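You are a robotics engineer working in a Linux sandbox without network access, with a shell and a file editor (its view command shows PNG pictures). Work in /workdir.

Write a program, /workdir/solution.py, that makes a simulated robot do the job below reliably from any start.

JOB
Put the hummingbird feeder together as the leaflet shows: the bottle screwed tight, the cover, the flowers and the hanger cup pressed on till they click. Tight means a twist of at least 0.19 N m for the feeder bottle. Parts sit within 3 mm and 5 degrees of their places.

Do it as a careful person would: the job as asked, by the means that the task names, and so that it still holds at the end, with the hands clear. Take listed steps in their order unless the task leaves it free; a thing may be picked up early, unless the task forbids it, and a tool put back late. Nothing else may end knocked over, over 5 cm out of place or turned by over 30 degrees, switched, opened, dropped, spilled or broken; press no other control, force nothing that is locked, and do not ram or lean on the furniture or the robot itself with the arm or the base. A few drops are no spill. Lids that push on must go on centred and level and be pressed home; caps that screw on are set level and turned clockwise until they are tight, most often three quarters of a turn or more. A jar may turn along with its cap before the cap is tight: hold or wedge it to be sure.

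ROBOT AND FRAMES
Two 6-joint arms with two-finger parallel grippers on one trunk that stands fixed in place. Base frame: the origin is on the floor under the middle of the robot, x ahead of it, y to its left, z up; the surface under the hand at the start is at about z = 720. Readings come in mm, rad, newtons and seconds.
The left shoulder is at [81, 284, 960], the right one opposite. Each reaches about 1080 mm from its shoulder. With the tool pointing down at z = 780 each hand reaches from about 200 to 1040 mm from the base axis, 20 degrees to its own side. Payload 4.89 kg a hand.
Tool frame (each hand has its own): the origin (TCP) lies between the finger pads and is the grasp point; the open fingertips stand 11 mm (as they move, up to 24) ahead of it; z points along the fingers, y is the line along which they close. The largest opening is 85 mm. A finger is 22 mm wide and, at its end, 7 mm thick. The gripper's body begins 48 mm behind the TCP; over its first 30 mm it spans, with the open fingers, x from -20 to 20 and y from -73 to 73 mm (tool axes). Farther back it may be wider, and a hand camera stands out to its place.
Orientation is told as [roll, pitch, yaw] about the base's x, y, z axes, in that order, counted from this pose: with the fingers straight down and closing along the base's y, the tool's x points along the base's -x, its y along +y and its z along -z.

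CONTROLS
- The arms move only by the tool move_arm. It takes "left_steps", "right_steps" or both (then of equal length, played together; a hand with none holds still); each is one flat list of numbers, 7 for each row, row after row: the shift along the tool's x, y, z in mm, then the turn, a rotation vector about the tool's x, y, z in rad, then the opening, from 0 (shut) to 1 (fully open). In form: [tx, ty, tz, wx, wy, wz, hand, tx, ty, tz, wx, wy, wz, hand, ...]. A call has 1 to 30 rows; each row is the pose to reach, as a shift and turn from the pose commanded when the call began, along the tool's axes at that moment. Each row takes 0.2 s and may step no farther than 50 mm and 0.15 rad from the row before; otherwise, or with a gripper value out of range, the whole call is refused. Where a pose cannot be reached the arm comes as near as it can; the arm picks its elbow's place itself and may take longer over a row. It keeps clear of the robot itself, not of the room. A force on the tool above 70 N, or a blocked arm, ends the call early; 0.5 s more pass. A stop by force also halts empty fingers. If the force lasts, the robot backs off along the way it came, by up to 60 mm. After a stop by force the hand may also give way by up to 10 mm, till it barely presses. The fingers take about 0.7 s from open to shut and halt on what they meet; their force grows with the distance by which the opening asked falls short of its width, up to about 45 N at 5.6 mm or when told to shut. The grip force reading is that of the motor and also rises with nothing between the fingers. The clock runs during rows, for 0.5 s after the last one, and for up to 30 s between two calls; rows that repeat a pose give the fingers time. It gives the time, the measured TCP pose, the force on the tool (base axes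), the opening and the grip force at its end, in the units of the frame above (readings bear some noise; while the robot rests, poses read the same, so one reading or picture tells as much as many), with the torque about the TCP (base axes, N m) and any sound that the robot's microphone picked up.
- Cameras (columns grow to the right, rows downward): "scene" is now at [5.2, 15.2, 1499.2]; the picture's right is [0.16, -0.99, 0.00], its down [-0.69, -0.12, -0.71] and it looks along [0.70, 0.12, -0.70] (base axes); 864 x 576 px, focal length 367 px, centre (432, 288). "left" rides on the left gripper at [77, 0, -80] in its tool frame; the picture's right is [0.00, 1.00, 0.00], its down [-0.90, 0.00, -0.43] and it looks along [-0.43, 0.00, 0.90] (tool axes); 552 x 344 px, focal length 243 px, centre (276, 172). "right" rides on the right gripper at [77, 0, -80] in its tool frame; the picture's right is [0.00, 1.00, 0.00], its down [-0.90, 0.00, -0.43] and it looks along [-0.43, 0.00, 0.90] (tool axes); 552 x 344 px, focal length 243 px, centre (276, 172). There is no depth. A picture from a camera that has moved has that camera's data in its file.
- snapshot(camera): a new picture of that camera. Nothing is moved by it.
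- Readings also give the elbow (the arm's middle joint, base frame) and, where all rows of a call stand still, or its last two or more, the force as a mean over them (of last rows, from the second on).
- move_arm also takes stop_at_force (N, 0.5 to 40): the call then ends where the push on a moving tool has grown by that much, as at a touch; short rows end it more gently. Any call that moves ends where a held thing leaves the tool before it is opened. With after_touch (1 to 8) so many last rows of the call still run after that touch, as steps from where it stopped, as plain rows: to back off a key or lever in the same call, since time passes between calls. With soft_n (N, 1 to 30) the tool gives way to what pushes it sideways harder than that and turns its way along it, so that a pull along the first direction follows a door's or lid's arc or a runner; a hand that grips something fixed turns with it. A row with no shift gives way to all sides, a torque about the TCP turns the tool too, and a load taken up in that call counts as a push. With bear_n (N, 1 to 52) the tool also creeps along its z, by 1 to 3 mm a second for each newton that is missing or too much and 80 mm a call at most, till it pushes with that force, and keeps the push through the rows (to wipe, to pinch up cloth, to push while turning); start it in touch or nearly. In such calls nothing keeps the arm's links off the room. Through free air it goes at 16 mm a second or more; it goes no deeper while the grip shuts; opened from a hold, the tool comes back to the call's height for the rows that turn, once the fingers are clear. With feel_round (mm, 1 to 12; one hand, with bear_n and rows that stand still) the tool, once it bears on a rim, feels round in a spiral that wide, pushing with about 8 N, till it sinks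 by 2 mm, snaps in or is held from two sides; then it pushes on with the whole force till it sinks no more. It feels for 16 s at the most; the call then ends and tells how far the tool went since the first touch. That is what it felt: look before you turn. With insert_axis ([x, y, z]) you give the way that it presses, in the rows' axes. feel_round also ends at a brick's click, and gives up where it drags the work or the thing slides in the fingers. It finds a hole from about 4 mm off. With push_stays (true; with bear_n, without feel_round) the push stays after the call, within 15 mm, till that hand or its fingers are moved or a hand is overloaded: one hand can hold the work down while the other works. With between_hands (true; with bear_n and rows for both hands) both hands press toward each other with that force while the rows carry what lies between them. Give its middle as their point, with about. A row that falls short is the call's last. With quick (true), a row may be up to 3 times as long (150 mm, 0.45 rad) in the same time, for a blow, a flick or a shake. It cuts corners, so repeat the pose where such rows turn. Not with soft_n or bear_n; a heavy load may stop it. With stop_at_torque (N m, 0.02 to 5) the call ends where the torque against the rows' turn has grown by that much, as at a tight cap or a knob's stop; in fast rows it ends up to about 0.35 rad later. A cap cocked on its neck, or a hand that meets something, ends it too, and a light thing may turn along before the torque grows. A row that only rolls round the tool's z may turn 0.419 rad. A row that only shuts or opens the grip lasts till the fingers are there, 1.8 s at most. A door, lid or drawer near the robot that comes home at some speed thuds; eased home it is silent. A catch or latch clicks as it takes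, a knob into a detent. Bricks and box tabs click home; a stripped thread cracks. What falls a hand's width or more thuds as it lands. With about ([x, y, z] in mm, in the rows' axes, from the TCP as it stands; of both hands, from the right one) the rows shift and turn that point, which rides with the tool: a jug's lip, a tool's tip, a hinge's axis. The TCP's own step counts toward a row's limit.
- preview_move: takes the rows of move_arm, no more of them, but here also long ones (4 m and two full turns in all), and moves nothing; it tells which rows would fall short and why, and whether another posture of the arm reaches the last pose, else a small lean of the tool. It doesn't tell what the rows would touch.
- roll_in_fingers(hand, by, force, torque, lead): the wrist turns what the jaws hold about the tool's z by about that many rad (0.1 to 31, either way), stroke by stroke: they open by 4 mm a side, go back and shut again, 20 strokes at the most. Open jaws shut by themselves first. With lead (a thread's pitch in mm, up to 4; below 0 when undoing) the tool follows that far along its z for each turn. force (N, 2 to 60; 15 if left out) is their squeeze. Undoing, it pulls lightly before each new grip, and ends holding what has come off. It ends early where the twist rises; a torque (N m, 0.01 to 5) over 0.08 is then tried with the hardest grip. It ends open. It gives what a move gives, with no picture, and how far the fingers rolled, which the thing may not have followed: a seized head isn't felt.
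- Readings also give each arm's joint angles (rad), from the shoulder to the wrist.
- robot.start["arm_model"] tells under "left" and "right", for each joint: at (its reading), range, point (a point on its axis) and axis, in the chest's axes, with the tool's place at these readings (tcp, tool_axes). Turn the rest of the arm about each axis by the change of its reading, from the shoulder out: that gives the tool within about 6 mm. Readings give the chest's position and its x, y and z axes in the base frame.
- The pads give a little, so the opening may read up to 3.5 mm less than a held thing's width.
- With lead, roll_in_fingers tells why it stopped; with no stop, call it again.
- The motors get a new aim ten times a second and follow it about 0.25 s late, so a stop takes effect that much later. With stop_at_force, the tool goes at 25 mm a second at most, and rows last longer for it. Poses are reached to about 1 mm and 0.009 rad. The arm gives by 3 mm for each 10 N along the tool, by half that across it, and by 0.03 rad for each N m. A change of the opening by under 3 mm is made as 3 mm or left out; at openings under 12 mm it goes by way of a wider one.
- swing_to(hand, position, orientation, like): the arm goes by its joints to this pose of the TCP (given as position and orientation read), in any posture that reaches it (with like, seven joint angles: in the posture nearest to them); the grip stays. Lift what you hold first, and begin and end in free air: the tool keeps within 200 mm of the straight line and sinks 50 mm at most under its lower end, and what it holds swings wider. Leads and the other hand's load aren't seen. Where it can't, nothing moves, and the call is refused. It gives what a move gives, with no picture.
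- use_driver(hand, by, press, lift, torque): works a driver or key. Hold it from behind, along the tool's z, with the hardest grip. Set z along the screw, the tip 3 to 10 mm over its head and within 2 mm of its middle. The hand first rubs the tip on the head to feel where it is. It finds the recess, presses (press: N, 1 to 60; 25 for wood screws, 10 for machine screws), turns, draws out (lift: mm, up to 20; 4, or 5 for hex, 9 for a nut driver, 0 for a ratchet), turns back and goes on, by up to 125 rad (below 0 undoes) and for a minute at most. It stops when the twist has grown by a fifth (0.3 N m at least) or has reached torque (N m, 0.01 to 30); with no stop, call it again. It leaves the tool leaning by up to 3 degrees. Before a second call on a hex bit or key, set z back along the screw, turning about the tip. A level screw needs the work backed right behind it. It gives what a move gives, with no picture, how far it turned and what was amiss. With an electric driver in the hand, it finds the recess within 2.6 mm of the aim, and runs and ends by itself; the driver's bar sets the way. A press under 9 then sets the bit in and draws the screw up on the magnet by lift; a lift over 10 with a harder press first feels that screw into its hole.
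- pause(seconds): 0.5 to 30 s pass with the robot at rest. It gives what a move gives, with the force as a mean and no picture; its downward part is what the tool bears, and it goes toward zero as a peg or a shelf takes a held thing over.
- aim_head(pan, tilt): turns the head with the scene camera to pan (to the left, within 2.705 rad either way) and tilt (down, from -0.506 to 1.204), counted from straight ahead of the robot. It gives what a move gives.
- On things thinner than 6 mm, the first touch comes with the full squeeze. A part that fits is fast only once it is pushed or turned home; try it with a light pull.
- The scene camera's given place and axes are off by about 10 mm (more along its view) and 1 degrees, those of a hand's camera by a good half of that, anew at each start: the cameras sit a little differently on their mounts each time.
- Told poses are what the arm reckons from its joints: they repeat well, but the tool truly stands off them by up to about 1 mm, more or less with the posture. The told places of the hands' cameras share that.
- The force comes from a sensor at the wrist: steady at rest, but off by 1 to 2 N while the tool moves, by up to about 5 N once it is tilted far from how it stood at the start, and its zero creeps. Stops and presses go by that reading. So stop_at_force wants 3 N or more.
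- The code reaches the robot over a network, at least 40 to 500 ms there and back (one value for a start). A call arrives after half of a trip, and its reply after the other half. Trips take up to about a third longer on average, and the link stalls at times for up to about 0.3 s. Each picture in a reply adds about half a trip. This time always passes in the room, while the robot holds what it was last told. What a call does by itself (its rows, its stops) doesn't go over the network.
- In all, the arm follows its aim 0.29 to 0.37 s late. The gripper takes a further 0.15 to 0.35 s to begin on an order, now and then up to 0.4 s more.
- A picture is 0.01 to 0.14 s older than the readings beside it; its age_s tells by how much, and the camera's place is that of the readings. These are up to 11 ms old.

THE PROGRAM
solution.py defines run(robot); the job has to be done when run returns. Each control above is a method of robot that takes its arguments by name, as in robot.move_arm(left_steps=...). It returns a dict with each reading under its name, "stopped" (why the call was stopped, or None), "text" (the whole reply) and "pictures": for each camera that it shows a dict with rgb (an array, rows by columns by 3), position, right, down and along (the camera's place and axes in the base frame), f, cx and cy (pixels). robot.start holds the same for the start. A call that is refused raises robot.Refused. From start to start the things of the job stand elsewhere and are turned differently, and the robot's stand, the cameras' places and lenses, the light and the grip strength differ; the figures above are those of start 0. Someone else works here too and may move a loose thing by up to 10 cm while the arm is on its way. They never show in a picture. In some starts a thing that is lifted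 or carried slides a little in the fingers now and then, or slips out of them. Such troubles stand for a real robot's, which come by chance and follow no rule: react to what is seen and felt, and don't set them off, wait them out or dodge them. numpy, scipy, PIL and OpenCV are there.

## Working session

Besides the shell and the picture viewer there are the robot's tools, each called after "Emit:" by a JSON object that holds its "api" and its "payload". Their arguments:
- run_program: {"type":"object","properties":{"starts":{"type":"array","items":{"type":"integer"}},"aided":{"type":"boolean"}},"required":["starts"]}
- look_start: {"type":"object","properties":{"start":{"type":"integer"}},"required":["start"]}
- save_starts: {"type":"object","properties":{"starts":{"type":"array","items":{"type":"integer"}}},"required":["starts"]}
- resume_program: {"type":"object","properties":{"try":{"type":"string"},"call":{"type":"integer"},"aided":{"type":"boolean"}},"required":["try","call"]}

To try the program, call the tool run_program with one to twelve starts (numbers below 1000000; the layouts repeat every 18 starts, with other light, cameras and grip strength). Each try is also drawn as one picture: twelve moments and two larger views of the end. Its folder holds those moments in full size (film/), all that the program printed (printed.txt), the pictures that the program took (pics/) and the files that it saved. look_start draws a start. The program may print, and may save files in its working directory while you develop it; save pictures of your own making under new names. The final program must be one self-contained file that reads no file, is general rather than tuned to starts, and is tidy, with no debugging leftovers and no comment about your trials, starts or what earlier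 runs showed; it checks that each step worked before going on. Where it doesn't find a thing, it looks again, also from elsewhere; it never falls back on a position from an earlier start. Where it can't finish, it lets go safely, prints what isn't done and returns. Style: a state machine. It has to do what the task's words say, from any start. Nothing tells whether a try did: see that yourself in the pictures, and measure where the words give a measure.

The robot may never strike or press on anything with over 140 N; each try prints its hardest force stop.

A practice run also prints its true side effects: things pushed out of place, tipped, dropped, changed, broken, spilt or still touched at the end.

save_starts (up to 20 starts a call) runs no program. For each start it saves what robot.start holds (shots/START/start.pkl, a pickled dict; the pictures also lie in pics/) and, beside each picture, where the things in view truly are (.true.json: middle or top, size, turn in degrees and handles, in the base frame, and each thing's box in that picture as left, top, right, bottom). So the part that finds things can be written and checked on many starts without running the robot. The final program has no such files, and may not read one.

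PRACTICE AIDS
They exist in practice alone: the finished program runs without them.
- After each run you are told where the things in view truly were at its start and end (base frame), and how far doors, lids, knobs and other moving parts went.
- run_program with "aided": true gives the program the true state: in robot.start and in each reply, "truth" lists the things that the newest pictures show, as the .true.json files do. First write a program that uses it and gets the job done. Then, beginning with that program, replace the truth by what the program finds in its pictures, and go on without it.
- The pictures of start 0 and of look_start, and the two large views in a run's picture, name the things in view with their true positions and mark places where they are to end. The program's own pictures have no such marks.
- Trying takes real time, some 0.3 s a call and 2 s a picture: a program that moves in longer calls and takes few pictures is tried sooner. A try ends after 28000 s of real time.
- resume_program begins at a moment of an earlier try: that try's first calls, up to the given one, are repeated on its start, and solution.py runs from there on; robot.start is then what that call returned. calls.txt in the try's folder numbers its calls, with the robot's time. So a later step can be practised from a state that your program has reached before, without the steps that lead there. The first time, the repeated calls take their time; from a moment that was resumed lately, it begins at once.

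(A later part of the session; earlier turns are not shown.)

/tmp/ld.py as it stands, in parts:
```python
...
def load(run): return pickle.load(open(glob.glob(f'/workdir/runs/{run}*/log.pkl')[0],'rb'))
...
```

```bash
cd /workdir && sed -n 288,404p dev/f_job.py
```

```text
                    self.travel(arm, pose)
                    shots.append(arm.photograph())
            self.park(arm)
            seen += self.read_survey(arm, shots, shapes)
        things = agreed([view for _, view, _ in seen], [thing for _, _, things in seen for thing in things],
                        [hint for hint in hints if hint.shape is not LEAFLET])
        feeders = [thing for thing in things if thing.shape is shapes[0]]
        if not feeders:
            raise Setback("the dish is not to be seen")
        if self.feeder:
            self.move_feeder(feeders[0].pose)
        self.feeder = self.feeder or feeders[0]
        self.dish_placed |= is_good_place(self.feeder.pose.p, [thing for thing in things if thing is not feeders[0]])
        for shape in shapes[1:]:
            loose = [thing for thing in things if thing.shape is shape and self.feeder.distance(thing.middle[None]) > 0]
            self.things += loose[:shape.count - self.count(shape)]
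        return self.search if self.stray else self.choose

    def read_survey(self, arm, shots, shapes):
        """A hand's pictures as (tool pose, view, things). The first time, they calibrate its camera."""
        def sighted():
            views = [arm.view(*shot) for shot in shots]
            for leaflet in self.things if arm.calibrated else ():
                fits = [fit_outline(view, LEAFLET, leaflet.pose, table_freedom(LEAFLET, leaflet.pose, 40),
                                    (24, 12, 5, 2)) for view in views]
                best = max(fits, key=lambda fit: fit.support * min(fit.seen, 0.3))
                if best.support > 0.6 and best.seen > 0.15:
                    leaflet.pose = best.pose
            return [(shot[1], view, detect(self.without_known(view), shapes)) for shot, view in zip(shots, views)]

        for _ in range(0 if arm.calibrated else 2):
            arm.view(*shots[0])
            tcp = pads_place([shot[0] for shot in shots], arm.mount, arm.wood)
            if tcp is not None:
                arm.mount = arm.mount.shifted(-arm.mount.outer(tcp))
            arm.mount, pairs = fit_mount(arm.mount, sighted(), tcp)
            arm.calibrated = pairs >= 8
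        return sighted()

    def search(self):
        """Looks from several sides for a stray part."""
        stray, self.stray = self.stray, None
        shape, near = stray.shape, level(stray.middle) + (TABLE + 25) * Z
        arm = min(self.arms, key=lambda arm: (not arm.calibrated, length(near - arm.base)))
        views = []
        for side in (0, 90, 175, -90):
            pose = viewpoint(arm, near, 330, self.room(arm), side=side * DEG, leans=(15, 5, 25, -5, 35, -15, 45))
            if pose is not None:
                self.travel(arm, pose)
                view = self.without_known(arm.look())
                self.track_feeder(view)
                views.append(self.without_mounted(view, shape))
        seats = [self.feeder.pose @ Pose(place + 2 * Z) for place in self.openings(shape)]
        for thing in detect_strays(views, shape, near, seats)[:shape.count - self.count(shape)]:
            others = sorted((other for other in self.things if other.shape is shape),
                            key=lambda other: length(other.middle - thing.middle))
            if others and (len(others) + self.count(shape) == shape.count or length(others[0].middle - thing.middle) < 30):
                self.things.remove(others[0])
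            self.things.append(thing)
        return self.choose

    def next_shape(self):
        if not self.dish_placed:
            return DISH
        return next((shape for shape in (COVER, FLOWER, BOTTLE, CUP) if self.count(shape) < shape.count), None)

    def choose(self):
        """Decides on the next step in the leaflet's order, and on the part and the hand for it."""
        if self.feeder is None:
            return self.survey
        if self.count(BOTTLE) and not self.tight:
            return self.screw
        shape = self.next_shape()
        if shape is None:
            return self.inspect
        parts = [thing for thing in self.things + [self.feeder] if thing.shape is shape]
        if not parts:
            raise Setback(f"no {shape.name} is to be seen", Thing(shape, self.feeder.pose))
        plans = []
        pairs = [(part, arm) for part, arm in product(parts, self.arms) if arm.calibrated]
        for self.part, arm in sorted(pairs, key=lambda pair: (not pair[0].propped, length(pair[0].middle - pair[1].base))):
            grasp = self.plan_grasp(arm)
            if grasp:
                plans.append((grasp.cost - 100 * self.part.propped, self.part, arm, grasp))
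                if grasp.direct and plans[-1][0] < 20:
                    break
        if not plans:
            raise Setback(f"no hand can take the {shape.name}", self.part)
        _, self.part, self.arm, self.grasp = min(plans, key=lambda plan: plan[0])
        self.park(self.other(self.arm))
        return self.approach

    def approach(self):
        """Brings the hand over the part and looks again, till what it sees bears out the grasp."""
        arm = self.arm
        for _ in range(4):
            arm.opening = max(self.grasp.opening, 62)
            self.travel(arm, self.grasp.standoff)
            before = self.part.middle
            if not self.look_for_part(arm, 130):
                arm.opening = FULL_GAP
                self.travel(arm, viewpoint(arm, level(before) + TABLE * Z, 380, self.room(arm)))
                if not self.look_for_part(arm, 200):
                    raise Setback(f"the {self.part.shape.name} is not where it was", self.part)
                return self.choose
            self.grasp = self.plan_grasp(arm, turning=6)
            if self.grasp is None:
                return self.choose
            if length(self.grasp.standoff.p - arm.pose.p) < 25 and arm.pose.angle_to(self.grasp.pose) < 0.3:
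                return self.pick
        raise Setback(f"the {self.part.shape.name} does not stay in place", self.part)

    def reach_down(self, arm):
        """Takes the open fingers from the standoff round the part. Tells whether it shows there."""
        grasp, part = self.grasp, self.part
        arm.move(grasp.standoff.toward(grasp.pose, 0.3))
        for _ in range(2):
```

```bash
cd /workdir && cat dev/d_arm.py dev/harness.py dev/build.sh; cat /tmp/tr
```

```text
# ---------------------------------------------------------------------------------------- arms

UPPER_ARM, FOREARM, SIDE_OFFSET, WRIST_LINK, TOOL_LENGTH = 425.0, 392.0, 134.0, 100.0, 242.0
JOINT_LOW = np.array([-2.0, -1.0, 0.3, -0.2, 0.45, -2.95])
JOINT_HIGH = np.array([2.0, 1.9, 2.6, 4.0, 2.7, 2.95])
FULL_GAP, SHUT_GAP = 85.0, 0.8


class Setback(Exception):
    """A step did not work out. It may leave a stray part, which can have come to rest on anything."""

    def __init__(self, text, stray=None):
        super().__init__(text)
        self.stray = stray


class Link:
    """The robot, with its newest readings and the clicks heard so far."""

    def __init__(self, robot):
        self.robot, self.readings, self.clicks = robot, dict(robot.start), 0

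    def call(self, control, **arguments):
        try:
            reply = getattr(self.robot, control)(**arguments)
        except self.robot.Refused as refusal:
            raise Setback(f"{control} was refused: {refusal}") from refusal
        self.readings.update(reply)
        for line in reply["text"].splitlines():
            self.clicks += "heard" in line and ("snap" in line or "click" in line)
        return reply


def camera_pose(picture):
    axes = np.stack([picture["right"], picture["down"], picture["along"]], axis=1)
    return Pose(picture["position"], Rotation.from_matrix(axes).as_matrix())


@lru_cache
def hand_balls(gap):
    """Balls (x, y, z, radius, in the tool's axes) that fill fingers, gripper and camera."""
    tip, half = fingertip(gap), gap / 2
    balls = []
    for side in (-1, 1):
        balls += [(x, side * y, z, 0) for x in (-11, -4, 4, 11) for y in (half, half + 7.5)
                  for z in (tip, tip - 9, tip - 18, tip - 28)]
        balls += [(0, side * (half + 8), tip - 26, 8), (0, side * (half + 10), tip - 46, 14)]
        balls += [(0, side * y, -66, 22) for y in (14, 22 + 0.19 * gap, 28 + 0.29 * gap)]
        balls += [(76, side * 16, -88, 22)]
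    balls += [(0, 0, -100, 44), (45, 0, -100, 22), (0, 0, -140, 46), (0, 0, -190, 52)]
    return np.array(balls, float)


def load_balls(thing):
    """Points on a held thing, in the same form."""
    rings = [circle(r, z, count=max(8, int(r / 2.5))) for r, z0, z1 in thing.shape.drums
             for z in np.linspace(z0, z1, 2 + int((z1 - z0) / 30))]
    points = thing.pose.outer(np.vstack(rings))
    return np.column_stack([points, np.zeros(len(points))])


class Arm:
    def __init__(self, link, name):
        self.link, self.name = link, name
        self.side = 1 if name == "left" else -1
        self.base = np.array([60.0, 420.0 * self.side, 960.0])
        self.opening = min(self.gap, FULL_GAP)
        self.mount = self.pose.inverse() @ camera_pose(link.readings["pictures"][name])
        self.calibrated, self.wood = False, None
        self.load = None        # the held thing, in the tool's axes

    def reading(self, name):
        return np.array(self.link.readings[f"{self.name}_{name}"], float)

    @property
    def pose(self):
        return Pose(self.reading("position"),
                    Rotation.from_euler("xyz", self.reading("orientation")).as_matrix() @ DOWN)

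    @property
    def gap(self):
        return float(self.reading("finger_gap"))

    @property
    def joints(self):
        return np.delete(self.reading("joint angles"), 2)

    @property
    def held(self):
        return Thing(self.load.shape, self.pose @ self.load.pose)

    def solve(self, pose):
        """Joint angles for a pose of the tool, or None where the arm has no comfortable posture."""
        wrist = pose.p - TOOL_LENGTH * pose.z - self.base
        out = np.hypot(wrist[0], wrist[1])
        if out < 280:
            return None
        pan = bearing(wrist) + self.side * np.arcsin(SIDE_OFFSET / out)
        rest = turn(-pan * Z) @ pose.R @ DOWN
        pitch = np.arctan2(rest[0, 2], rest[2, 2])
        r = np.sqrt(out ** 2 - SIDE_OFFSET ** 2) - WRIST_LINK * np.cos(pitch)
        z = wrist[2] + WRIST_LINK * np.sin(pitch)
        cosine = (r * r + z * z - UPPER_ARM ** 2 - FOREARM ** 2) / (2 * UPPER_ARM * FOREARM)
        elbow = np.arccos(np.clip(cosine, -1, 1))
        lift = np.arctan2(r, z) - np.arctan2(FOREARM * np.sin(elbow), UPPER_ARM + FOREARM * cosine)
        joints = np.array([-self.side * pan, lift, elbow, lift + elbow - pitch,
                           np.pi / 2 - self.side * np.arcsin(np.clip(rest[1, 2], -1, 1)),
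                           self.side * np.arctan2(rest[1, 0], rest[1, 1])])
        return joints if np.all((joints > JOINT_LOW) & (joints < JOINT_HIGH)) else None

    def chain(self, joints):
        """The tool's pose at these joint angles, and balls that fill forearm and wrist."""
        pan, pitch = turn(-self.side * joints[0] * Z), joints[1] + joints[2] - joints[3]
        R = (pan @ turn(pitch * Y) @ turn(self.side * (joints[4] - np.pi / 2) * X)
             @ turn(self.side * joints[5] * Z) @ DOWN)
        elbow = UPPER_ARM * turn(joints[1] * Y)[:, 2]
        end = elbow + FOREARM * turn((joints[1] + joints[2]) * Y)[:, 2]
        offset = end - self.side * SIDE_OFFSET * Y
        wrist = offset + WRIST_LINK * turn(pitch * Y)[:, 0]
        centres = self.base + np.array([*np.linspace(elbow, end, 6), (end + offset) / 2, offset, wrist]) @ pan.T
        return Pose(centres[-1] + TOOL_LENGTH * R[:, 2], R), np.column_stack([centres, np.full(9, 66.0)])

    def balls(self, joints, gap, load=None):
        """Balls that fill the arm, its hand and what it holds."""
        pose, arm = self.chain(joints)
        hand = np.vstack([hand_balls(gap)] + ([load_balls(load)] if load else []))
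        return np.vstack([np.column_stack([pose.outer(hand[:, :3]), hand[:, 3]]), arm])

    def strain(self, joints):
        """How awkward a posture is."""
        return (8 * max(0.0, 0.7 - joints[2]) + 0.4 * joints[5] ** 2 + 2 * (joints[4] - np.pi / 2) ** 2
                + 2 * max(0.0, 1.4 - joints[3]) + 4 * max(0.0, joints[2] - 2.2))

    def play(self, poses, **options):
        """One call through these poses. Gives why it was stopped, if it was."""
        back = self.pose.inverse()
        steps = [float(number) for step in (back @ pose for pose in poses)
                 for number in (*step.p, *turn_vector(step.R), self.opening / FULL_GAP)]
        stopped = self.link.call("move_arm", **{f"{self.name}_steps": steps}, **options)["stopped"]
        slipped = "left the tool" in (stopped or "")
        if slipped:
            self.link.call("pause", seconds=0.8)
        if self.load and self.gap < SHUT_GAP:
            thing, self.load = self.held, None
            raise Setback(f"the {thing.shape.name} has slipped out of the fingers", thing)
        if slipped:
            reached = np.argmin([length(pose.p - self.pose.p) + 300 * pose.angle_to(self.pose) for pose in poses])
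            return self.play(poses[reached:], **options)
        return stopped

    def follow(self, path):
        """Goes along a path through free air."""
        for first in range(0, len(path), 28):
            piece = path[first:first + 28]
            stopped = self.play(piece + piece[-1:] * 2)
            if length(self.reading("contact_force")) > 13:
                raise Setback(f"the {self.name} hand has run into something")
            if not stopped and 4 < length(self.pose.p - piece[-1].p) < 30:
                stopped = self.play(piece[-1:] * 2)
            if stopped or length(self.pose.p - piece[-1].p) > 12 or self.pose.angle_to(piece[-1]) > 0.06:
                raise Setback(f"the {self.name} arm fell short ({stopped})")

    def move(self, goal):
        self.follow(line(self.pose, goal))

    def feel(self, goal, force, step=5.0):
        """Goes straight toward the goal. Tells whether it was stopped by a touch."""
        path = line(self.pose, goal, step)
        for first in range(0, len(path), 29):
            piece = path[first:first + 29]
            if self.play(piece + piece[-1:], stop_at_force=force):
                return True
        return False

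    def press(self, force, rows=10, **options):
        """Pushes straight down with this force."""
        pose = self.pose
        return self.play([pose] * rows, bear_n=force, insert_axis=[float(c) for c in -Z @ pose.R], **options)

    def set_gap(self, gap):
        self.opening = float(np.clip(gap, 0, FULL_GAP))
        self.link.call("move_arm", **{f"{self.name}_steps": [0.0] * 6 + [self.opening / FULL_GAP]})

    def view(self, picture, tool, gap):
        """A picture of this hand's camera, blind where the fingers are."""
        view = View(picture, tool @ self.mount, self.wood)
        self.wood = view.wood
        return view.without([tool.outer(solid) for solid in finger_solids(gap)], 3)

    def photograph(self):
        return self.link.call("snapshot", camera=self.name)["pictures"][self.name], self.pose, self.gap

    def look(self):
        return self.view(*self.photograph())


def line(start, goal, step=40.0):
    count = int(max(length(goal.p - start.p) / step, start.angle_to(goal) / 0.13)) + 1
    return [start.toward(goal, (k + 1) / count) for k in range(count)]




# ==== dev harness
import pickle as _pk, time as _time, traceback as _tb
_LOG=[]; _run=run; _T={}
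_NAMES={'feeder dish':'dish','feeder cover':'cover','feeder flower':'flower','feeder bottle':'bottle','hanger cup':'cup'}
_call=Link.call
def _logged(self,control,**a):
    rep=_call(self,control,**a)
    _T['n']=_T.get('n',0)+1
    extra=[l for l in rep['text'].split('\n') if l.strip() and not l.startswith(('clock','left_','right_','chest','head','left joints','right joints','stopped in'))]
    if control=='snapshot':
        _T['truth']=rep.get('truth')
        _LOG.append(dict(n=_T['n'],cam=a['camera'],pic=rep['pictures'][a['camera']],truth=rep.get('truth'),tag=_T.get('state'),
            read={k:v for k,v in self.readings.items() if k.startswith(('left_','right_'))},notes=[]))
    else:
        h='left' if 'left_steps' in a else 'right'
        r=self.readings
        opts={k:v for k,v in a.items() if not k.endswith('steps') and k!='insert_axis'}
        _F.write(f"{_T['n']} t{r['clock']} {control} {h} n{len(a.get(h+'_steps',[]))//7} {opts} p{r[h+'_position']} F{r[h+'_contact_force']} Tz{r[h+'_torque'][2]} gap{r[h+'_finger_gap']} {(rep['stopped'] or '')[:70]} {extra or ''}\n"); _F.flush()
    return rep
Link.call=_logged
def _dbg(*a):
    _F.write('   # '+' '.join(str(x) for x in a)+'\n'); _F.flush()
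def _cmp(t):
    n=t.shape.name
    c=t.pose.p+t.pose.z*{'dish':13,'cover':16.5,'flower':12,'bottle':80,'cup':29.5,'flower block':9,'bottle block':12,'dish with cover':35.8}.get(t.shape.name,0)
    s=f"{t.shape.name} {c.round(0)} tilt{t.tilt/DEG:.1f} s{t.score:.2f}"
    T=[T for T in _T.get('truth') or [] if _NAMES.get(T['name'],T['name'])==n]
    if T:
        T=min(T,key=lambda T:length(c-T['centre'])); s+=f" ERR{(c-T['centre']).round(1)} truetilt{T['tilt']}"
    if _LOG: _LOG[-1]['notes'].append((t.shape.name,t.pose.p,t.pose.R))
    return s
_detect=detect
def detect(view,shapes,area=TABLE_AREA):
    r=_detect(view,shapes,area)
    if _T.get('state')!='survey':
        _LOG[-1]['camera']=(view.camera.p,view.camera.R)
        for t in r: _dbg('pic',len(_LOG)-1,'det',_cmp(t))
    return r
_strays=detect_strays
def detect_strays(views,shape,near,guesses):
    r=_strays(views,shape,near,guesses)
    _T['truth']=[T for e in _LOG[-len(views):] for T in e['truth'] or []] if views else []
    _LOG[-1]['search']=dict(shape=shape.name,near=near,guesses=[(g.p,g.R) for g in guesses],views=[(v.camera.p,v.camera.R,v.hidden>0.5,v.wood) for v in views])
    for t in r: _dbg('pic',len(_LOG)-1,'stray',_cmp(t),'propped' if t.propped else '')
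    seen={(tuple(T['centre']),T['tilt']) for T in _T['truth'] if _NAMES.get(T['name'])==shape.name}
    _dbg('true',shape.name,sorted(seen)[:6],len(views),'views')
    return r
_fit_held=fit_held
def fit_held(view,shape,tool,expected,*a,**k):
    f=_fit_held(view,shape,tool,expected,*a,**k); _LOG[-1]['camera']=(view.camera.p,view.camera.R)
    _LOG[-1]['expected']=(shape.name,expected.p,expected.R)
    _dbg('pic',len(_LOG)-1,'held',_cmp(Thing(shape,f.pose,f.support)),f'seen{f.seen:.2f} surp{f.surprise:.1f} dfoot',((f.pose.p-expected.p)@tool.R).round(1),'dang',round(angle_between(f.pose.z,expected.z)/DEG,1),'foot',f.pose.p.round(1))
    _T['foot']=(f.pose.p,tool,shape)
    return f
def _wrap(name):
    f=getattr(Job,name)
    def g(self,*a,**k):
        _T['state']=name; _dbg('STATE',name,f'cpu{_time.process_time():.0f}')
        try: r=f(self,*a,**k)
        except Setback: raise
        except Exception: print('BUG',_tb.format_exc()[-500:]); raise
        if name=='survey':
            _T['truth']=[T for e in _LOG for T in e['truth'] or []]
            for t in self.things: _dbg('map',_cmp(t))
            for arm in self.arms: _dbg('mount',arm.name,arm.mount.p.round(2),turn_vector(arm.mount.R).round(4))
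        return r
    g.__name__=name
    setattr(Job,name,g)
for _n in Job.STATES if hasattr(Job,'STATES') else ('survey','search','choose','approach','pick','lift','press_home','lay_down','mount','screw','inspect','recover','finish'):
    if hasattr(Job,_n): _wrap(_n)
def _off(job):
    if not _T.get('foot'): return ''
    p,tool,shape=_T.pop('foot'); hs=job.feeder.pose.outer(np.array(HOLE_PLACES if shape is FLOWER else [0*X]))
    d=min((level(p-h) for h in hs),key=length); a=unit(level(tool.x))
    return f'off x{d@a:.2f} y{d@np.cross(Z,a):.2f} z{p[2]-TABLE:.1f}'
_see=Job.track_feeder
def _track(self,view,*a,**k):
    r=_see(self,view,*a,**k); _LOG[-1]['camera']=(view.camera.p,view.camera.R)
    _dbg('pic',len(_LOG)-1,'feeder',r,_cmp(self.feeder),f'yaw{bearing(self.feeder.pose.x)/DEG:.1f}',_off(self)); return r
Job.track_feeder=_track
def run(robot):
    global _F
    _F=open('trace.txt','w')
    import builtins; _p=builtins.print
    globals()['print']=lambda *a:(_p(*a),_dbg('PRINT',*a))
    try: _run(robot)
    except Exception: _p(_tb.format_exc()[-900:]); _dbg(_tb.format_exc())
    finally: _pk.dump(_LOG,open('log.pkl','wb'))

#!/bin/bash
# build.sh [dev [inject]]  -> solution.py
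cd /workdir; cat dev/[a-f]_*.py > solution.py
[ "$1" = dev ] && cat dev/harness.py >> solution.py
[ -n "$2" ] && cat dev/$2.py >> solution.py
python3 -c "import ast;ast.parse(open('solution.py').read())" && wc -l solution.py
#!/bin/bash
# tr RUN [from-regex]: condensed trace
grep -hv "^[0-9]* t[0-9.]* move_arm [a-z]* n[0-9]* {} .*gap[0-9.]*  $" /workdir/runs/$1*/trace.txt | sed -e 's/stopped in row/STOP/; s/(\(left\|right\) hand): the force on the tool changed[a-z ,.]*//; s/move_arm //; s/stop_at_force/saf/; s/^   # //; s/dish with cover/base/; s/  */ /g' | sed -n "${2:-1},${3:-\$}p" | cut -c1-170
```

Emit:
{"api": "run_program", "payload": {"starts": [61,67,64,58,62,54], "aided": true}}

```text
start 61: the program ran to its end; ended at 604 s after 261 calls; force stops 0; side effects: none; picture: runs/026_start61/film.png
truly, at the start (base frame, mm): feeder dish middle [715.0, 197.0, 733.0], turned 88.0 degrees; feeder cover middle [737.0, 383.0, 736.0], turned 30.0 degrees; feeder flower middle [864.0, 276.0, 732.0], turned 54.0 degrees; feeder flower middle [786.0, 57.0, 732.0], turned 145.0 degrees; feeder flower middle [672.0, -41.0, 729.0], turned -28.0 degrees; feeder flower middle [796.0, -141.0, 732.0], turned -63.0 degrees; feeder bottle middle [958.0, 153.0, 748.0], turned -63.0 degrees; hanger cup middle [701.0, 607.0, 744.0], turned -135.0 degrees; flower block middle [716.0, -45.0, 729.0], turned -93.0 degrees; bottle block middle [860.0, 30.0, 732.0], turned -90.0 degrees
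truly, at the end (base frame, mm): feeder dish middle [715.0, 194.0, 733.0], turned 85.0 degrees; feeder cover middle [715.0, 194.0, 756.0], turned 24.0 degrees; feeder flower middle [676.0, 208.0, 754.0], turned 45.0 degrees; feeder flower middle [753.0, 180.0, 754.0], turned 147.0 degrees; feeder flower middle [729.0, 232.0, 754.0], turned -25.0 degrees; feeder flower middle [700.0, 156.0, 754.0], turned -117.0 degrees; feeder bottle middle [715.0, 194.0, 831.0], turned 153.0 degrees; hanger cup middle [715.0, 194.0, 931.0], turned 165.0 degrees
the cover is pressed home
the flower is pressed home
the flower is pressed home
the flower is pressed home
the flower is pressed home
the bottle is in the collar
the bottle took 3.0 turns and 0.45 N m; it stands -0.2 mm off its seat
the cup is pressed home
the feeder is put together

start 67: the program ran to its end; ended at 897 s after 381 calls; force stops 0; side effects: none; picture: runs/026_start67/film.png
truly, at the start (base frame, mm): feeder dish middle [927.0, 114.0, 733.0], turned -169.0 degrees; feeder cover middle [713.0, 323.0, 736.0], turned 102.0 degrees; feeder flower middle [743.0, 76.0, 732.0], turned 13.0 degrees; feeder flower middle [968.0, -197.0, 732.0], turned 59.0 degrees; feeder flower middle [742.0, -117.0, 732.0], turned 74.0 degrees; feeder flower middle [789.0, -12.0, 732.0], turned 94.0 degrees; feeder bottle middle [731.0, -310.0, 748.0], turned -78.0 degrees; hanger cup middle [908.0, 309.0, 744.0], turned 32.0 degrees; flower block middle [665.0, -100.0, 729.0], turned -106.0 degrees; bottle block middle [910.0, -70.0, 732.0], turned -90.0 degrees
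truly, at the end (base frame, mm): feeder dish middle [599.0, 117.0, 733.0], turned -141.0 degrees; feeder cover middle [599.0, 117.0, 756.0], turned 94.0 degrees; feeder flower middle [568.0, 144.0, 754.0], turned 19.0 degrees; feeder flower middle [572.0, 86.0, 754.0], turned 113.0 degrees; feeder flower middle [625.0, 148.0, 754.0], turned -22.0 degrees; feeder flower middle [629.0, 90.0, 754.0], turned 90.0 degrees; feeder bottle middle [599.0, 117.0, 831.0], turned -139.0 degrees; hanger cup middle [599.0, 117.0, 931.0], turned 165.0 degrees
lift: the dish has slipped out of the fingers
lift: the dish has slipped out of the fingers
the cover is pressed home
the flower is pressed home
the flower is pressed home
the flower is pressed home
the flower is pressed home
the bottle is in the collar
the bottle took 3.0 turns and 0.34 N m; it stands +0.0 mm off its seat
the cup is pressed home
the feeder is put together

start 64: the program ran to its end; ended at 673 s after 304 calls; force stops 0; side effects: none; picture: runs/026_start64/film.png
truly, at the start (base frame, mm): feeder dish middle [807.0, 234.0, 733.0], turned -168.0 degrees; feeder cover middle [627.0, 523.0, 736.0], turned -162.0 degrees; feeder flower middle [805.0, 21.0, 732.0], turned 83.0 degrees; feeder flower middle [650.0, -203.0, 732.0], turned -35.0 degrees; feeder flower middle [889.0, -174.0, 732.0], turned 147.0 degrees; feeder flower middle [650.0, -19.0, 732.0], turned 138.0 degrees; feeder bottle middle [736.0, -269.0, 749.0], turned -158.0 degrees; hanger cup middle [624.0, 274.0, 744.0], turned -100.0 degrees; flower block middle [725.0, -115.0, 729.0], turned -90.0 degrees; bottle block middle [860.0, -70.0, 732.0], turned -90.0 degrees; leaflet middle [1046.0, 349.0, 853.0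], turned -96.0 degrees
truly, at the end (base frame, mm): feeder dish middle [677.0, 118.0, 733.0], turned 177.0 degrees; feeder cover middle [677.0, 118.0, 756.0], turned 177.0 degrees; feeder flower middle [705.0, 87.0, 754.0], turned 42.0 degrees; feeder flower middle [647.0, 90.0, 754.0], turned -27.0 degrees; feeder flower middle [707.0, 145.0, 754.0], turned 163.0 degrees; feeder flower middle [650.0, 148.0, 754.0], turned -86.0 degrees; feeder bottle middle [677.0, 118.0, 831.0], turned -117.0 degrees; hanger cup middle [677.0, 118.0, 931.0], turned -165.0 degrees
the cover is pressed home
the flower is pressed home
the flower is pressed home
the flower is pressed home
the flower is pressed home
the bottle is in the collar
the bottle took 3.0 turns and 0.43 N m; it stands -0.4 mm off its seat
the cup is pressed home
the feeder is put together

start 58: the program ran to its end; ended at 600 s after 276 calls; force stops 0; side effects: none; picture: runs/026_start58/film.png
truly, at the start (base frame, mm): feeder dish middle [775.0, 20.0, 733.0], turned -109.0 degrees; feeder cover middle [911.0, 243.0, 736.0], turned 166.0 degrees; feeder flower middle [1030.0, -131.0, 732.0], turned -121.0 degrees; feeder flower middle [650.0, -157.0, 732.0], turned -179.0 degrees; feeder flower middle [934.0, -173.0, 732.0], turned -112.0 degrees; feeder flower middle [665.0, -294.0, 732.0], turned 77.0 degrees; feeder bottle middle [918.0, -307.0, 748.0], turned 142.0 degrees; hanger cup middle [678.0, 334.0, 744.0], turned -18.0 degrees; flower block middle [725.0, -215.0, 729.0], turned -90.0 degrees; bottle block middle [860.0, -170.0, 732.0], turned -90.0 degrees
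truly, at the end (base frame, mm): feeder dish middle [662.0, 57.0, 733.0], turned -81.0 degrees; feeder cover middle [662.0, 57.0, 756.0], turned 160.0 degrees; feeder flower middle [625.0, 40.0, 754.0], turned -114.0 degrees; feeder flower middle [645.0, 94.0, 754.0], turned 177.0 degrees; feeder flower middle [679.0, 20.0, 754.0], turned -155.0 degrees; feeder flower middle [699.0, 74.0, 754.0], turned 78.0 degrees; feeder bottle middle [662.0, 57.0, 831.0], turned -155.0 degrees; hanger cup middle [662.0, 57.0, 931.0], turned 165.0 degrees
the cover is pressed home
the flower is pressed home
the flower is pressed home
the flower is pressed home
the flower is pressed home
the bottle is in the collar
the bottle took 3.0 turns and 0.36 N m; it stands +1.1 mm off its seat
the cup is pressed home
the feeder is put together

start 62: the program ran to its end; ended at 648 s after 290 calls; force stops 0; side effects: none; picture: runs/026_start62/film.png
truly, at the start (base frame, mm): feeder dish middle [678.0, 305.0, 733.0], turned 107.0 degrees; feeder cover middle [910.0, 396.0, 736.0], turned 71.0 degrees; feeder flower middle [883.0, 41.0, 732.0], turned 91.0 degrees; feeder flower middle [739.0, -87.0, 732.0], turned 47.0 degrees; feeder flower middle [1022.0, 233.0, 732.0], turned 122.0 degrees; feeder flower middle [886.0, -94.0, 732.0], turned 55.0 degrees; feeder bottle middle [737.0, 33.0, 748.0], turned 11.0 degrees; hanger cup middle [855.0, 532.0, 744.0], turned -114.0 degrees; flower block middle [825.0, -15.0, 729.0], turned -90.0 degrees
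truly, at the end (base frame, mm): feeder dish middle [579.0, 37.0, 733.0], turned 100.0 degrees; feeder cover middle [579.0, 37.0, 756.0], turned 69.0 degrees; feeder flower middle [563.0, 75.0, 754.0], turned -125.0 degrees; feeder flower middle [596.0, 0.0, 754.0], turned 47.0 degrees; feeder flower middle [542.0, 21.0, 754.0], turned 134.0 degrees; feeder flower middle [617.0, 54.0, 754.0], turned 63.0 degrees; feeder bottle middle [579.0, 37.0, 831.0], turned -153.0 degrees; hanger cup middle [579.0, 37.0, 931.0], turned 150.0 degrees
the cover is pressed home
the flower is pressed home
the flower is pressed home
the flower is pressed home
the flower is pressed home
the bottle is in the collar
the bottle took 3.0 turns and 0.35 N m; it stands -0.4 mm off its seat
the cup is pressed home
the feeder is put together

start 54: the program ran to its end; ended at 782 s after 310 calls; force stops 0; side effects: none; picture: runs/026_start54/film.png
truly, at the start (base frame, mm): feeder dish middle [889.0, 127.0, 733.0], turned -84.0 degrees; feeder cover middle [624.0, 499.0, 736.0], turned 126.0 degrees; feeder flower middle [762.0, 29.0, 732.0], turned 82.0 degrees; feeder flower middle [931.0, -176.0, 732.0], turned 179.0 degrees; feeder flower middle [880.0, -151.0, 732.0], turned -11.0 degrees; feeder flower middle [672.0, -232.0, 732.0], turned 130.0 degrees; feeder bottle middle [685.0, 131.0, 748.0], turned -125.0 degrees; hanger cup middle [800.0, 313.0, 744.0], turned -146.0 degrees; flower block middle [725.0, -115.0, 729.0], turned -90.0 degrees; bottle block middle [860.0, -70.0, 732.0], turned -90.0 degrees
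truly, at the end (base frame, mm): feeder dish middle [581.0, 19.0, 733.0], turned -102.0 degrees; feeder cover middle [581.0, 19.0, 756.0], turned 114.0 degrees; feeder flower middle [620.0, 4.0, 754.0], turned 72.0 degrees; feeder flower middle [566.0, -19.0, 754.0], turned -124.0 degrees; feeder flower middle [543.0, 34.0, 754.0], turned 3.0 degrees; feeder flower middle [596.0, 57.0, 754.0], turned 178.0 degrees; feeder bottle middle [581.0, 19.0, 831.0], turned 141.0 degrees; hanger cup middle [581.0, 19.0, 931.0], turned 150.0 degrees
the cover is pressed home
the flower is pressed home
the flower is pressed home
the flower is pressed home
the flower is pressed home
lift: the bottle has slipped out of the fingers
the bottle is in the collar
the bottle took 3.0 turns and 0.36 N m; it stands -0.1 mm off its seat
the cup is pressed home
the feeder is put together
```

```bash
cd /workdir && /tmp/tr 026_start67 1 110
```

```text
STATE survey cpu0
3 t9.0 aim_head right n0 {'pan': 0.1, 'tilt': 0.8} p[449.5, -600.3, 1080.1] F[0.4, 0.6, -0.4] Tz0.01 gap85.2 
map leaflet [1063. 346. 720.] tilt30.0 s0.76 ERR[ -92.4 7. -133. ] truetilt0
map cover [713. 323. 736.] tilt0.0 s0.94 ERR[ 0.3 -0.3 0.5] truetilt0
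map cup [908. 309. 744.] tilt92.0 s0.83 ERR[0.3 0.1 0.1] truetilt92
map bottle [ 732. -311. 748.] tilt90.0 s0.85 ERR[ 1.4 -0.6 0. ] truetilt90
map flower [743. 75. 732.] tilt0.0 s0.93 ERR[ 0.3 -0.7 0. ] truetilt0
map flower [789. -12. 732.] tilt0.0 s0.92 ERR[ 0.5 -0.2 0. ] truetilt0
map flower [ 969. -198. 732.] tilt0.0 s0.92 ERR[ 0.8 -1.4 -0. ] truetilt0
map flower [ 743. -117. 732.] tilt180.0 s0.87 ERR[ 1. -0.3 -0. ] truetilt180
map flower block [ 666. -100. 729.] tilt0.0 s0.92 ERR[ 1.1 -0.2 0. ] truetilt0
map bottle block [911. -71. 732.] tilt0.0 s0.97 ERR[ 1. -1.1 0. ] truetilt0
mount left [ 74.16 -0.95 -75.17] [-0.3349 -0.3402 1.5318]
mount right [ 73.28 -2.15 -86.84] [-0.3477 -0.338 1.548 ]
STATE choose cpu37
STATE approach cpu37
pic 11 det dish [927. 114. 733.] tilt0.0 s0.91 ERR[-0.4 0.4 0. ] truetilt0
STATE pick cpu38
35 t124.4 left n12 {'saf': 7} p[913.2, 168.2, 757.6] F[-0.2, 0.9, 0.5] Tz-0.03 gap19.2 
STATE lift cpu38
39 t128.9 left n4 {} p[906.8, 167.4, 834.7] F[-0.2, 0.7, -0.2] Tz-0.04 gap0.0 STOP 4 (left hand): the held thing left the tool; the comman 
40 t130.4 pause right n0 {'seconds': 0.8} p[452.4, -600.5, 1081.4] F[0.0, 0.7, 0.1] Tz0.01 gap85.2 
PRINT lift: the dish has slipped out of the fingers
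STATE recover cpu38
STATE survey cpu38
44 t139.5 aim_head right n0 {'pan': 0.1, 'tilt': 0.8} p[452.3, -600.6, 1081.4] F[-0.1, 0.3, -0.1] Tz0.0 gap85.2 
map leaflet [1063. 345. 720.] tilt30.0 s0.76 ERR[ -92. 5.9 -133. ] truetilt0
map cover [713. 323. 736.] tilt0.0 s0.93 ERR[-0. 0.2 0.5] truetilt0
map cup [908. 309. 744.] tilt92.0 s0.85 ERR[-0.2 0.2 0.1] truetilt92
map bottle [ 733. -310. 748.] tilt90.0 s0.83 ERR[ 1.8 -0.2 0. ] truetilt90
map flower [743. 75. 732.] tilt0.0 s0.93 ERR[ 0.2 -0.8 0. ] truetilt0
map flower [790. -12. 732.] tilt0.0 s0.92 ERR[ 0.6 -0.1 -0. ] truetilt0
map flower [ 969. -198. 732.] tilt0.0 s0.92 ERR[ 1.1 -0.9 0. ] truetilt0
map flower [ 743. -117. 732.] tilt180.0 s0.89 ERR[ 0.8 -0.3 0. ] truetilt180
map flower block [666. -99. 729.] tilt0.0 s0.88 ERR[1.1 0.5 0. ] truetilt0
map bottle block [911. -70. 732.] tilt0.0 s0.96 ERR[ 1. -0.4 0. ] truetilt0
mount left [ 74.16 -0.95 -75.17] [-0.3349 -0.3402 1.5318]
mount right [ 73.28 -2.15 -86.84] [-0.3477 -0.338 1.548 ]
STATE choose cpu52
STATE approach cpu52
pic 24 det dish [922. 121. 733.] tilt0.0 s0.91 ERR[-0.1 0.1 0. ] truetilt0
STATE pick cpu52
76 t233.2 left n12 {'saf': 7} p[907.5, 175.1, 757.3] F[-0.9, 0.3, 0.4] Tz-0.02 gap19.2 
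STATE lift cpu52
80 t237.9 left n4 {} p[901.7, 173.7, 835.6] F[-0.6, 0.8, 0.0] Tz-0.05 gap0.0 STOP 4 (left hand): the held thing left the tool; the comman 
81 t239.4 pause right n0 {'seconds': 0.8} p[448.0, -599.4, 1080.1] F[0.6, 0.6, 0.1] Tz0.02 gap85.2 
PRINT lift: the dish has slipped out of the fingers
STATE recover cpu52
STATE survey cpu52
85 t248.5 aim_head right n0 {'pan': 0.1, 'tilt': 0.8} p[448.1, -599.3, 1080.0] F[0.2, 0.5, 0.0] Tz0.03 gap85.2 
map leaflet [1062. 344. 720.] tilt30.0 s0.76 ERR[ -92.6 5.3 -133. ] truetilt0
map cover [714. 323. 736.] tilt0.0 s0.93 ERR[0.6 0.2 0.5] truetilt0
map cup [908. 309. 744.] tilt92.0 s0.86 ERR[0.1 0.2 0.1] truetilt92
map bottle [ 732. -311. 748.] tilt90.0 s0.85 ERR[ 1.1 -1.1 0. ] truetilt90
map flower [743. 75. 732.] tilt0.0 s0.93 ERR[ 0.2 -1. 0. ] truetilt0
map flower [789. -12. 732.] tilt0.0 s0.93 ERR[ 0.3 -0.3 0. ] truetilt0
map flower [ 743. -117. 732.] tilt180.0 s0.86 ERR[ 0.6 -0.4 0. ] truetilt180
map flower [ 969. -198. 732.] tilt0.0 s0.91 ERR[ 1. -1.1 0. ] truetilt0
map flower block [ 666. -100. 729.] tilt0.0 s0.88 ERR[1.5 0.2 0. ] truetilt0
map bottle block [911. -71. 732.] tilt0.0 s0.95 ERR[ 0.8 -1. 0. ] truetilt0
mount left [ 74.16 -0.95 -75.17] [-0.3349 -0.3402 1.5318]
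mount right [ 73.28 -2.15 -86.84] [-0.3477 -0.338 1.548 ]
STATE choose cpu65
STATE approach cpu65
pic 37 det dish [880. 172. 733.] tilt0.0 s0.89 ERR[-0.3 -0. 0. ] truetilt0
STATE pick cpu65
116 t336.0 left n12 {'saf': 7} p[866.3, 117.4, 757.8] F[-0.4, 1.0, 0.2] Tz-0.02 gap18.8 
STATE lift cpu65
STATE lay_down cpu65
122 t347.3 left n9 {'saf': 5} p[578.9, 68.3, 757.8] F[0.2, 0.0, 0.1] Tz-0.01 gap4.0 STOP 9 
STATE choose cpu65
STATE approach cpu65
pic 39 det cover [713. 323. 736.] tilt0.0 s0.91 ERR[ 0.1 -0.1 0.5] truetilt0
STATE pick cpu66
130 t362.9 left n12 {'saf': 7} p[715.9, 322.9, 758.4] F[1.1, 0.4, 1.1] Tz0.04 gap62.0 
pic 41 det cover [617. 317. 736.] tilt0.0 s0.87 ERR[0.5 0.2 0.5] truetilt0
STATE approach cpu66
pic 42 det cover [616. 317. 736.] tilt0.0 s0.87 ERR[0.4 0.3 0.5] truetilt0
pic 43 det cover [616. 317. 736.] tilt0.0 s0.92 ERR[0.1 0.4 0.5] truetilt0
STATE pick cpu66
140 t377.0 left n12 {'saf': 7} p[618.0, 316.9, 758.5] F[0.6, 0.7, 0.5] Tz0.04 gap62.0 
STATE lift cpu66
pic 45 held cover [623. 318. 815.] tilt0.4 s0.99 ERR[-0.8 -0.4 0.7] truetilt0 seen0.77 surp0.7 dfoot [-0.2 -0.1 -0.2] dang 0.4 foot [623.3 317.7 798.2]
STATE mount cpu67
pic 47 held cover [614. 255. 817.] tilt0.8 s0.82 ERR[-0.3 -0.2 0.5] truetilt1 seen0.78 surp1.2 dfoot [-0.5 -0.1 -0.3] dang 0.5 foot [613.5 254.9 800. ]
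pic 47 feeder True dish [600. 119. 733.] tilt0.0 s0.00 ERR[ 0.3 -0.4 0. ] truetilt0 yaw-21.0 off x-0.62 y-136.97 z80.0
pic 48 held cover [600. 118. 773.] tilt0.7 s0.89 ERR[-0.2 0. 1. ] truetilt1 seen0.76 surp1.1 dfoot [ 0.3 0.1 -0.4] dang 0.3 foot [599.6 118. 756.5]
pic 48 feeder True dish [600. 118. 733.] tilt0.0 s0.00 ERR[ 0.1 -0.6 0. ] truetilt0 yaw-20.0 off x0.39 y0.42 z36.5
152 t392.8 left n9 {'saf': 4} p[601.7, 118.2, 779.0] F[0.0, 0.3, 1.8] Tz0.03 gap41.6 STOP 8 
153 t395.6 left n10 {'bear_n': 42} p[602.4, 118.0, 775.0] F[-7.6, 4.1, 41.0] Tz0.22 gap41.6 ['heard: snap']
154 t397.6 left n6 {'bear_n': 2} p[602.0, 118.4, 775.4] F[1.1, 0.5, 1.4] Tz0.02 gap41.6 
PRINT the cover is pressed home
STATE choose cpu67
STATE approach cpu68
pic 49 det flower [742. 76. 732.] tilt0.0 s0.93 ERR[-0.6 -0.2 0. ] truetilt0
STATE pick cpu69
162 t413.2 left n12 {'saf': 7} p[742.3, 75.9, 757.7] F[0.5, 0.7, 0.6] Tz0.05 gap46.4 
STATE lift cpu69
pic 51 held flower [749. 74. 810.] tilt1.9 s0.95 ERR[-0.6 0. -0.3] truetilt0 seen0.62 surp0.9 dfoot [0.6 0.1 0.3] dang 1.9 foot [749. 74.2 797.8]
STATE mount cpu69
pic 53 held flower [628. 133. 816.] tilt2.5 s0.90 ERR[-0.4 0.4 -0.8] truetilt2 seen0.64 surp1.7 dfoot [-0.7 -0. -0. ] dang 2.5 foot [628.1 133.4 804.3]
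pic 53 feeder True dish [600. 119. 733.] tilt0.0 s0.00 ERR[ 0.1 -0.1 0. ] truetilt0 yaw-40.9 off x-4.10 y16.03 z84.3
pic 54 held flower [570. 146. 775.] tilt2.8 s0.90 ERR[ 0.2 -0.1 -0.4] truetilt1 seen0.64 surp1.8 dfoot [-0.9 -0.3 -0.4] dang 2.8 foot [570.6 145.5 762.6]
pic 54 feeder True dish [600. 119. 733.] tilt0.0 s0.00 ERR[ 0.3 -0.1 0. ] truetilt0 yaw-41.1 off x-1.27 y0.15 z42.6
174 t428.6 left n12 {'saf': 4} p[570.5, 145.2, 781.6] F[0.4, 0.7, 1.6] Tz0.05 gap28.8 STOP 9 
175 t431.4 left n10 {'bear_n': 20} p[570.6, 145.0, 780.1] F[-5.1, 3.1, 19.4] Tz0.03 gap28.8 ['heard: snap']
176 t433.4 left n6 {'bear_n': 2} p[570.5, 145.2, 780.5] F[0.6, 0.7, 1.3] Tz0.04 gap28.8 
PRINT the flower is pressed home
STATE choose cpu69
STATE approach cpu72
```

View /workdir/runs/026_start67/film.png

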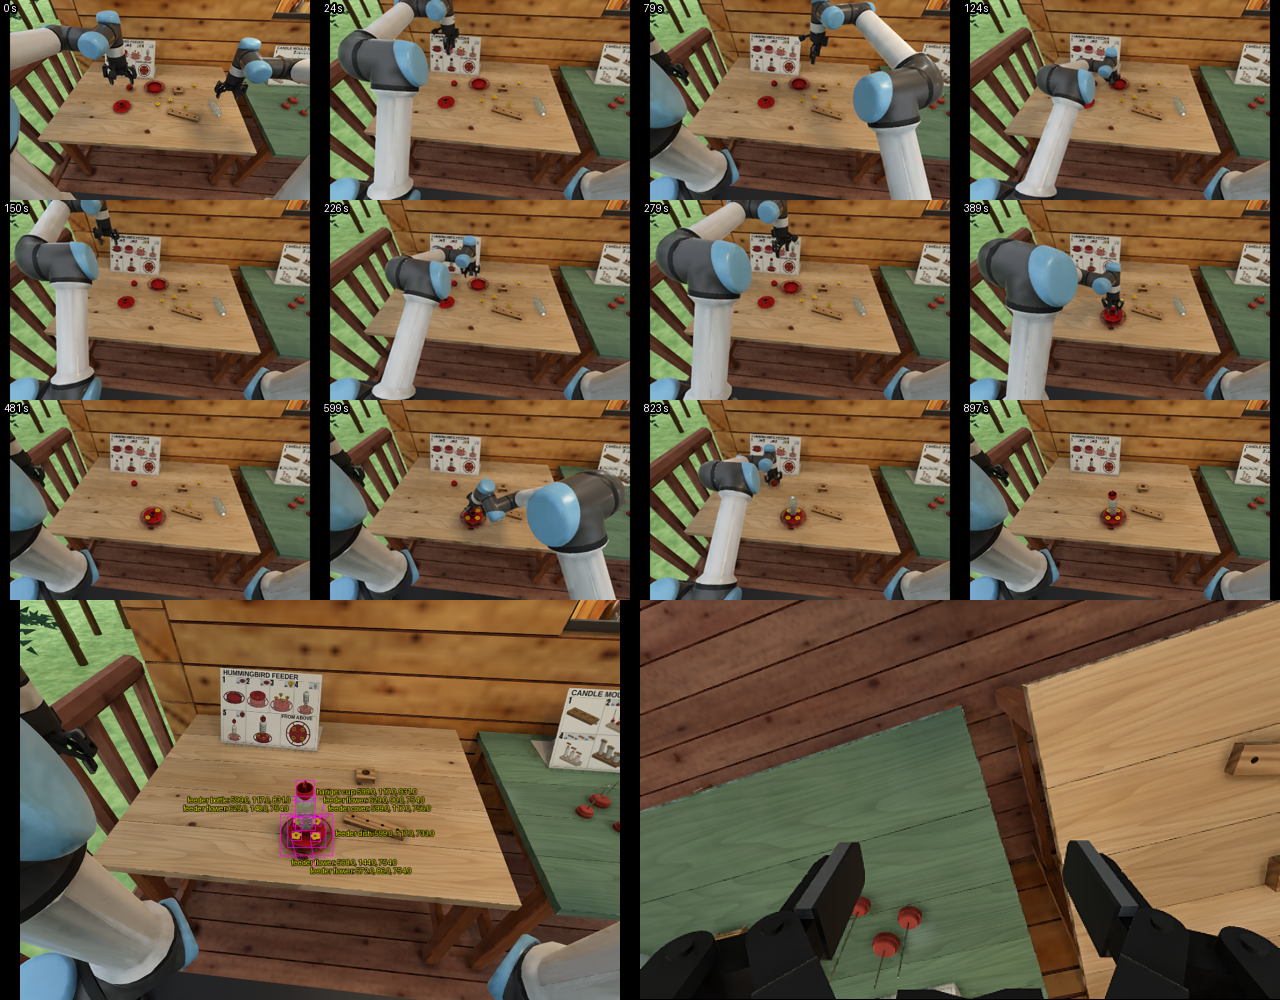

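```bash
cd /workdir && cat > /tmp/yaw.py <<'E'
import pickle,sys,glob
for d in sorted(glob.glob('/workdir/runs/'+sys.argv[1]+'*')):
    try: L=pickle.load(open(d+'/log.pkl','rb'))
    except Exception as e: continue
    out=[];last=None
    for i,e in enumerate(L):
        T={t['name']:t for t in e['truth'] or []}
        if 'feeder dish' in T and 'feeder cover' in T and abs(T['feeder cover']['centre'][2]-756)<1.5:
            k=[k for k in T['feeder dish'] if 'yaw' in k or 'turn' in k][0]
            v=round((T['feeder cover'][k]-T['feeder dish'][k]+15)%30-15)
            if v!=last: out.append(f"{i}:{e['tag']}:{v}")
            last=v
    print(d[-12:],' '.join(out))
E
python3 /tmp/yaw.py 026; python3 /tmp/yaw.py 022; python3 - <<'E'
import pickle
L=pickle.load(open('/workdir/runs/026_start54/log.pkl','rb'))
print(L[-1]['truth'][:3])
E
```

```text
/026_start54 19:approach:5 37:approach:6
/026_start58 23:approach:2 35:approach:1 56:screw:2 58:screw:1
/026_start61 17:approach:-1 23:approach:0 35:approach:-1 50:screw:0 52:screw:-1
/026_start62 19:approach:-1 41:approach:0 54:approach:-1 60:screw:0 62:screw:-1
/026_start64 19:approach:0 32:approach:1 54:approach:0 62:screw:1 69:inspect:0
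/026_start67 49:approach:-5 78:approach:-6 85:screw:-5
/022_start30 30:approach:-1
/022_start34 17:approach:1 35:approach:0 52:screw:1
/022_start35 19:approach:1 31:approach:0 37:approach:1 62:inspect:0
/022_start43 17:approach:-1
/022_start46 19:approach:1
/022_start50 19:approach:-1 25:approach:0 37:approach:-1 53:screw:0 54:screw:-1
[{'name': 'feeder dish', 'centre': [581.0, 19.0, 733.0], 'size': [167.0, 166.0, 26.0], 'yaw': -102.0, 'tilt': 0, 'foot_top_z': [720.0, 746.0]}, {'name': 'feeder cover', 'centre': [581.0, 19.0, 756.0], 'size': [118.0, 118.0, 33.0], 'yaw': 114.0, 'tilt': 0, 'foot_top_z': [739.0, 772.0]}, {'name': 'feeder flower', 'centre': [620.0, 4.0, 754.0], 'size': [30.0, 28.0, 24.0], 'yaw': 72.0, 'tilt': 0, 'foot_top_z': [742.0, 766.0]}]
```

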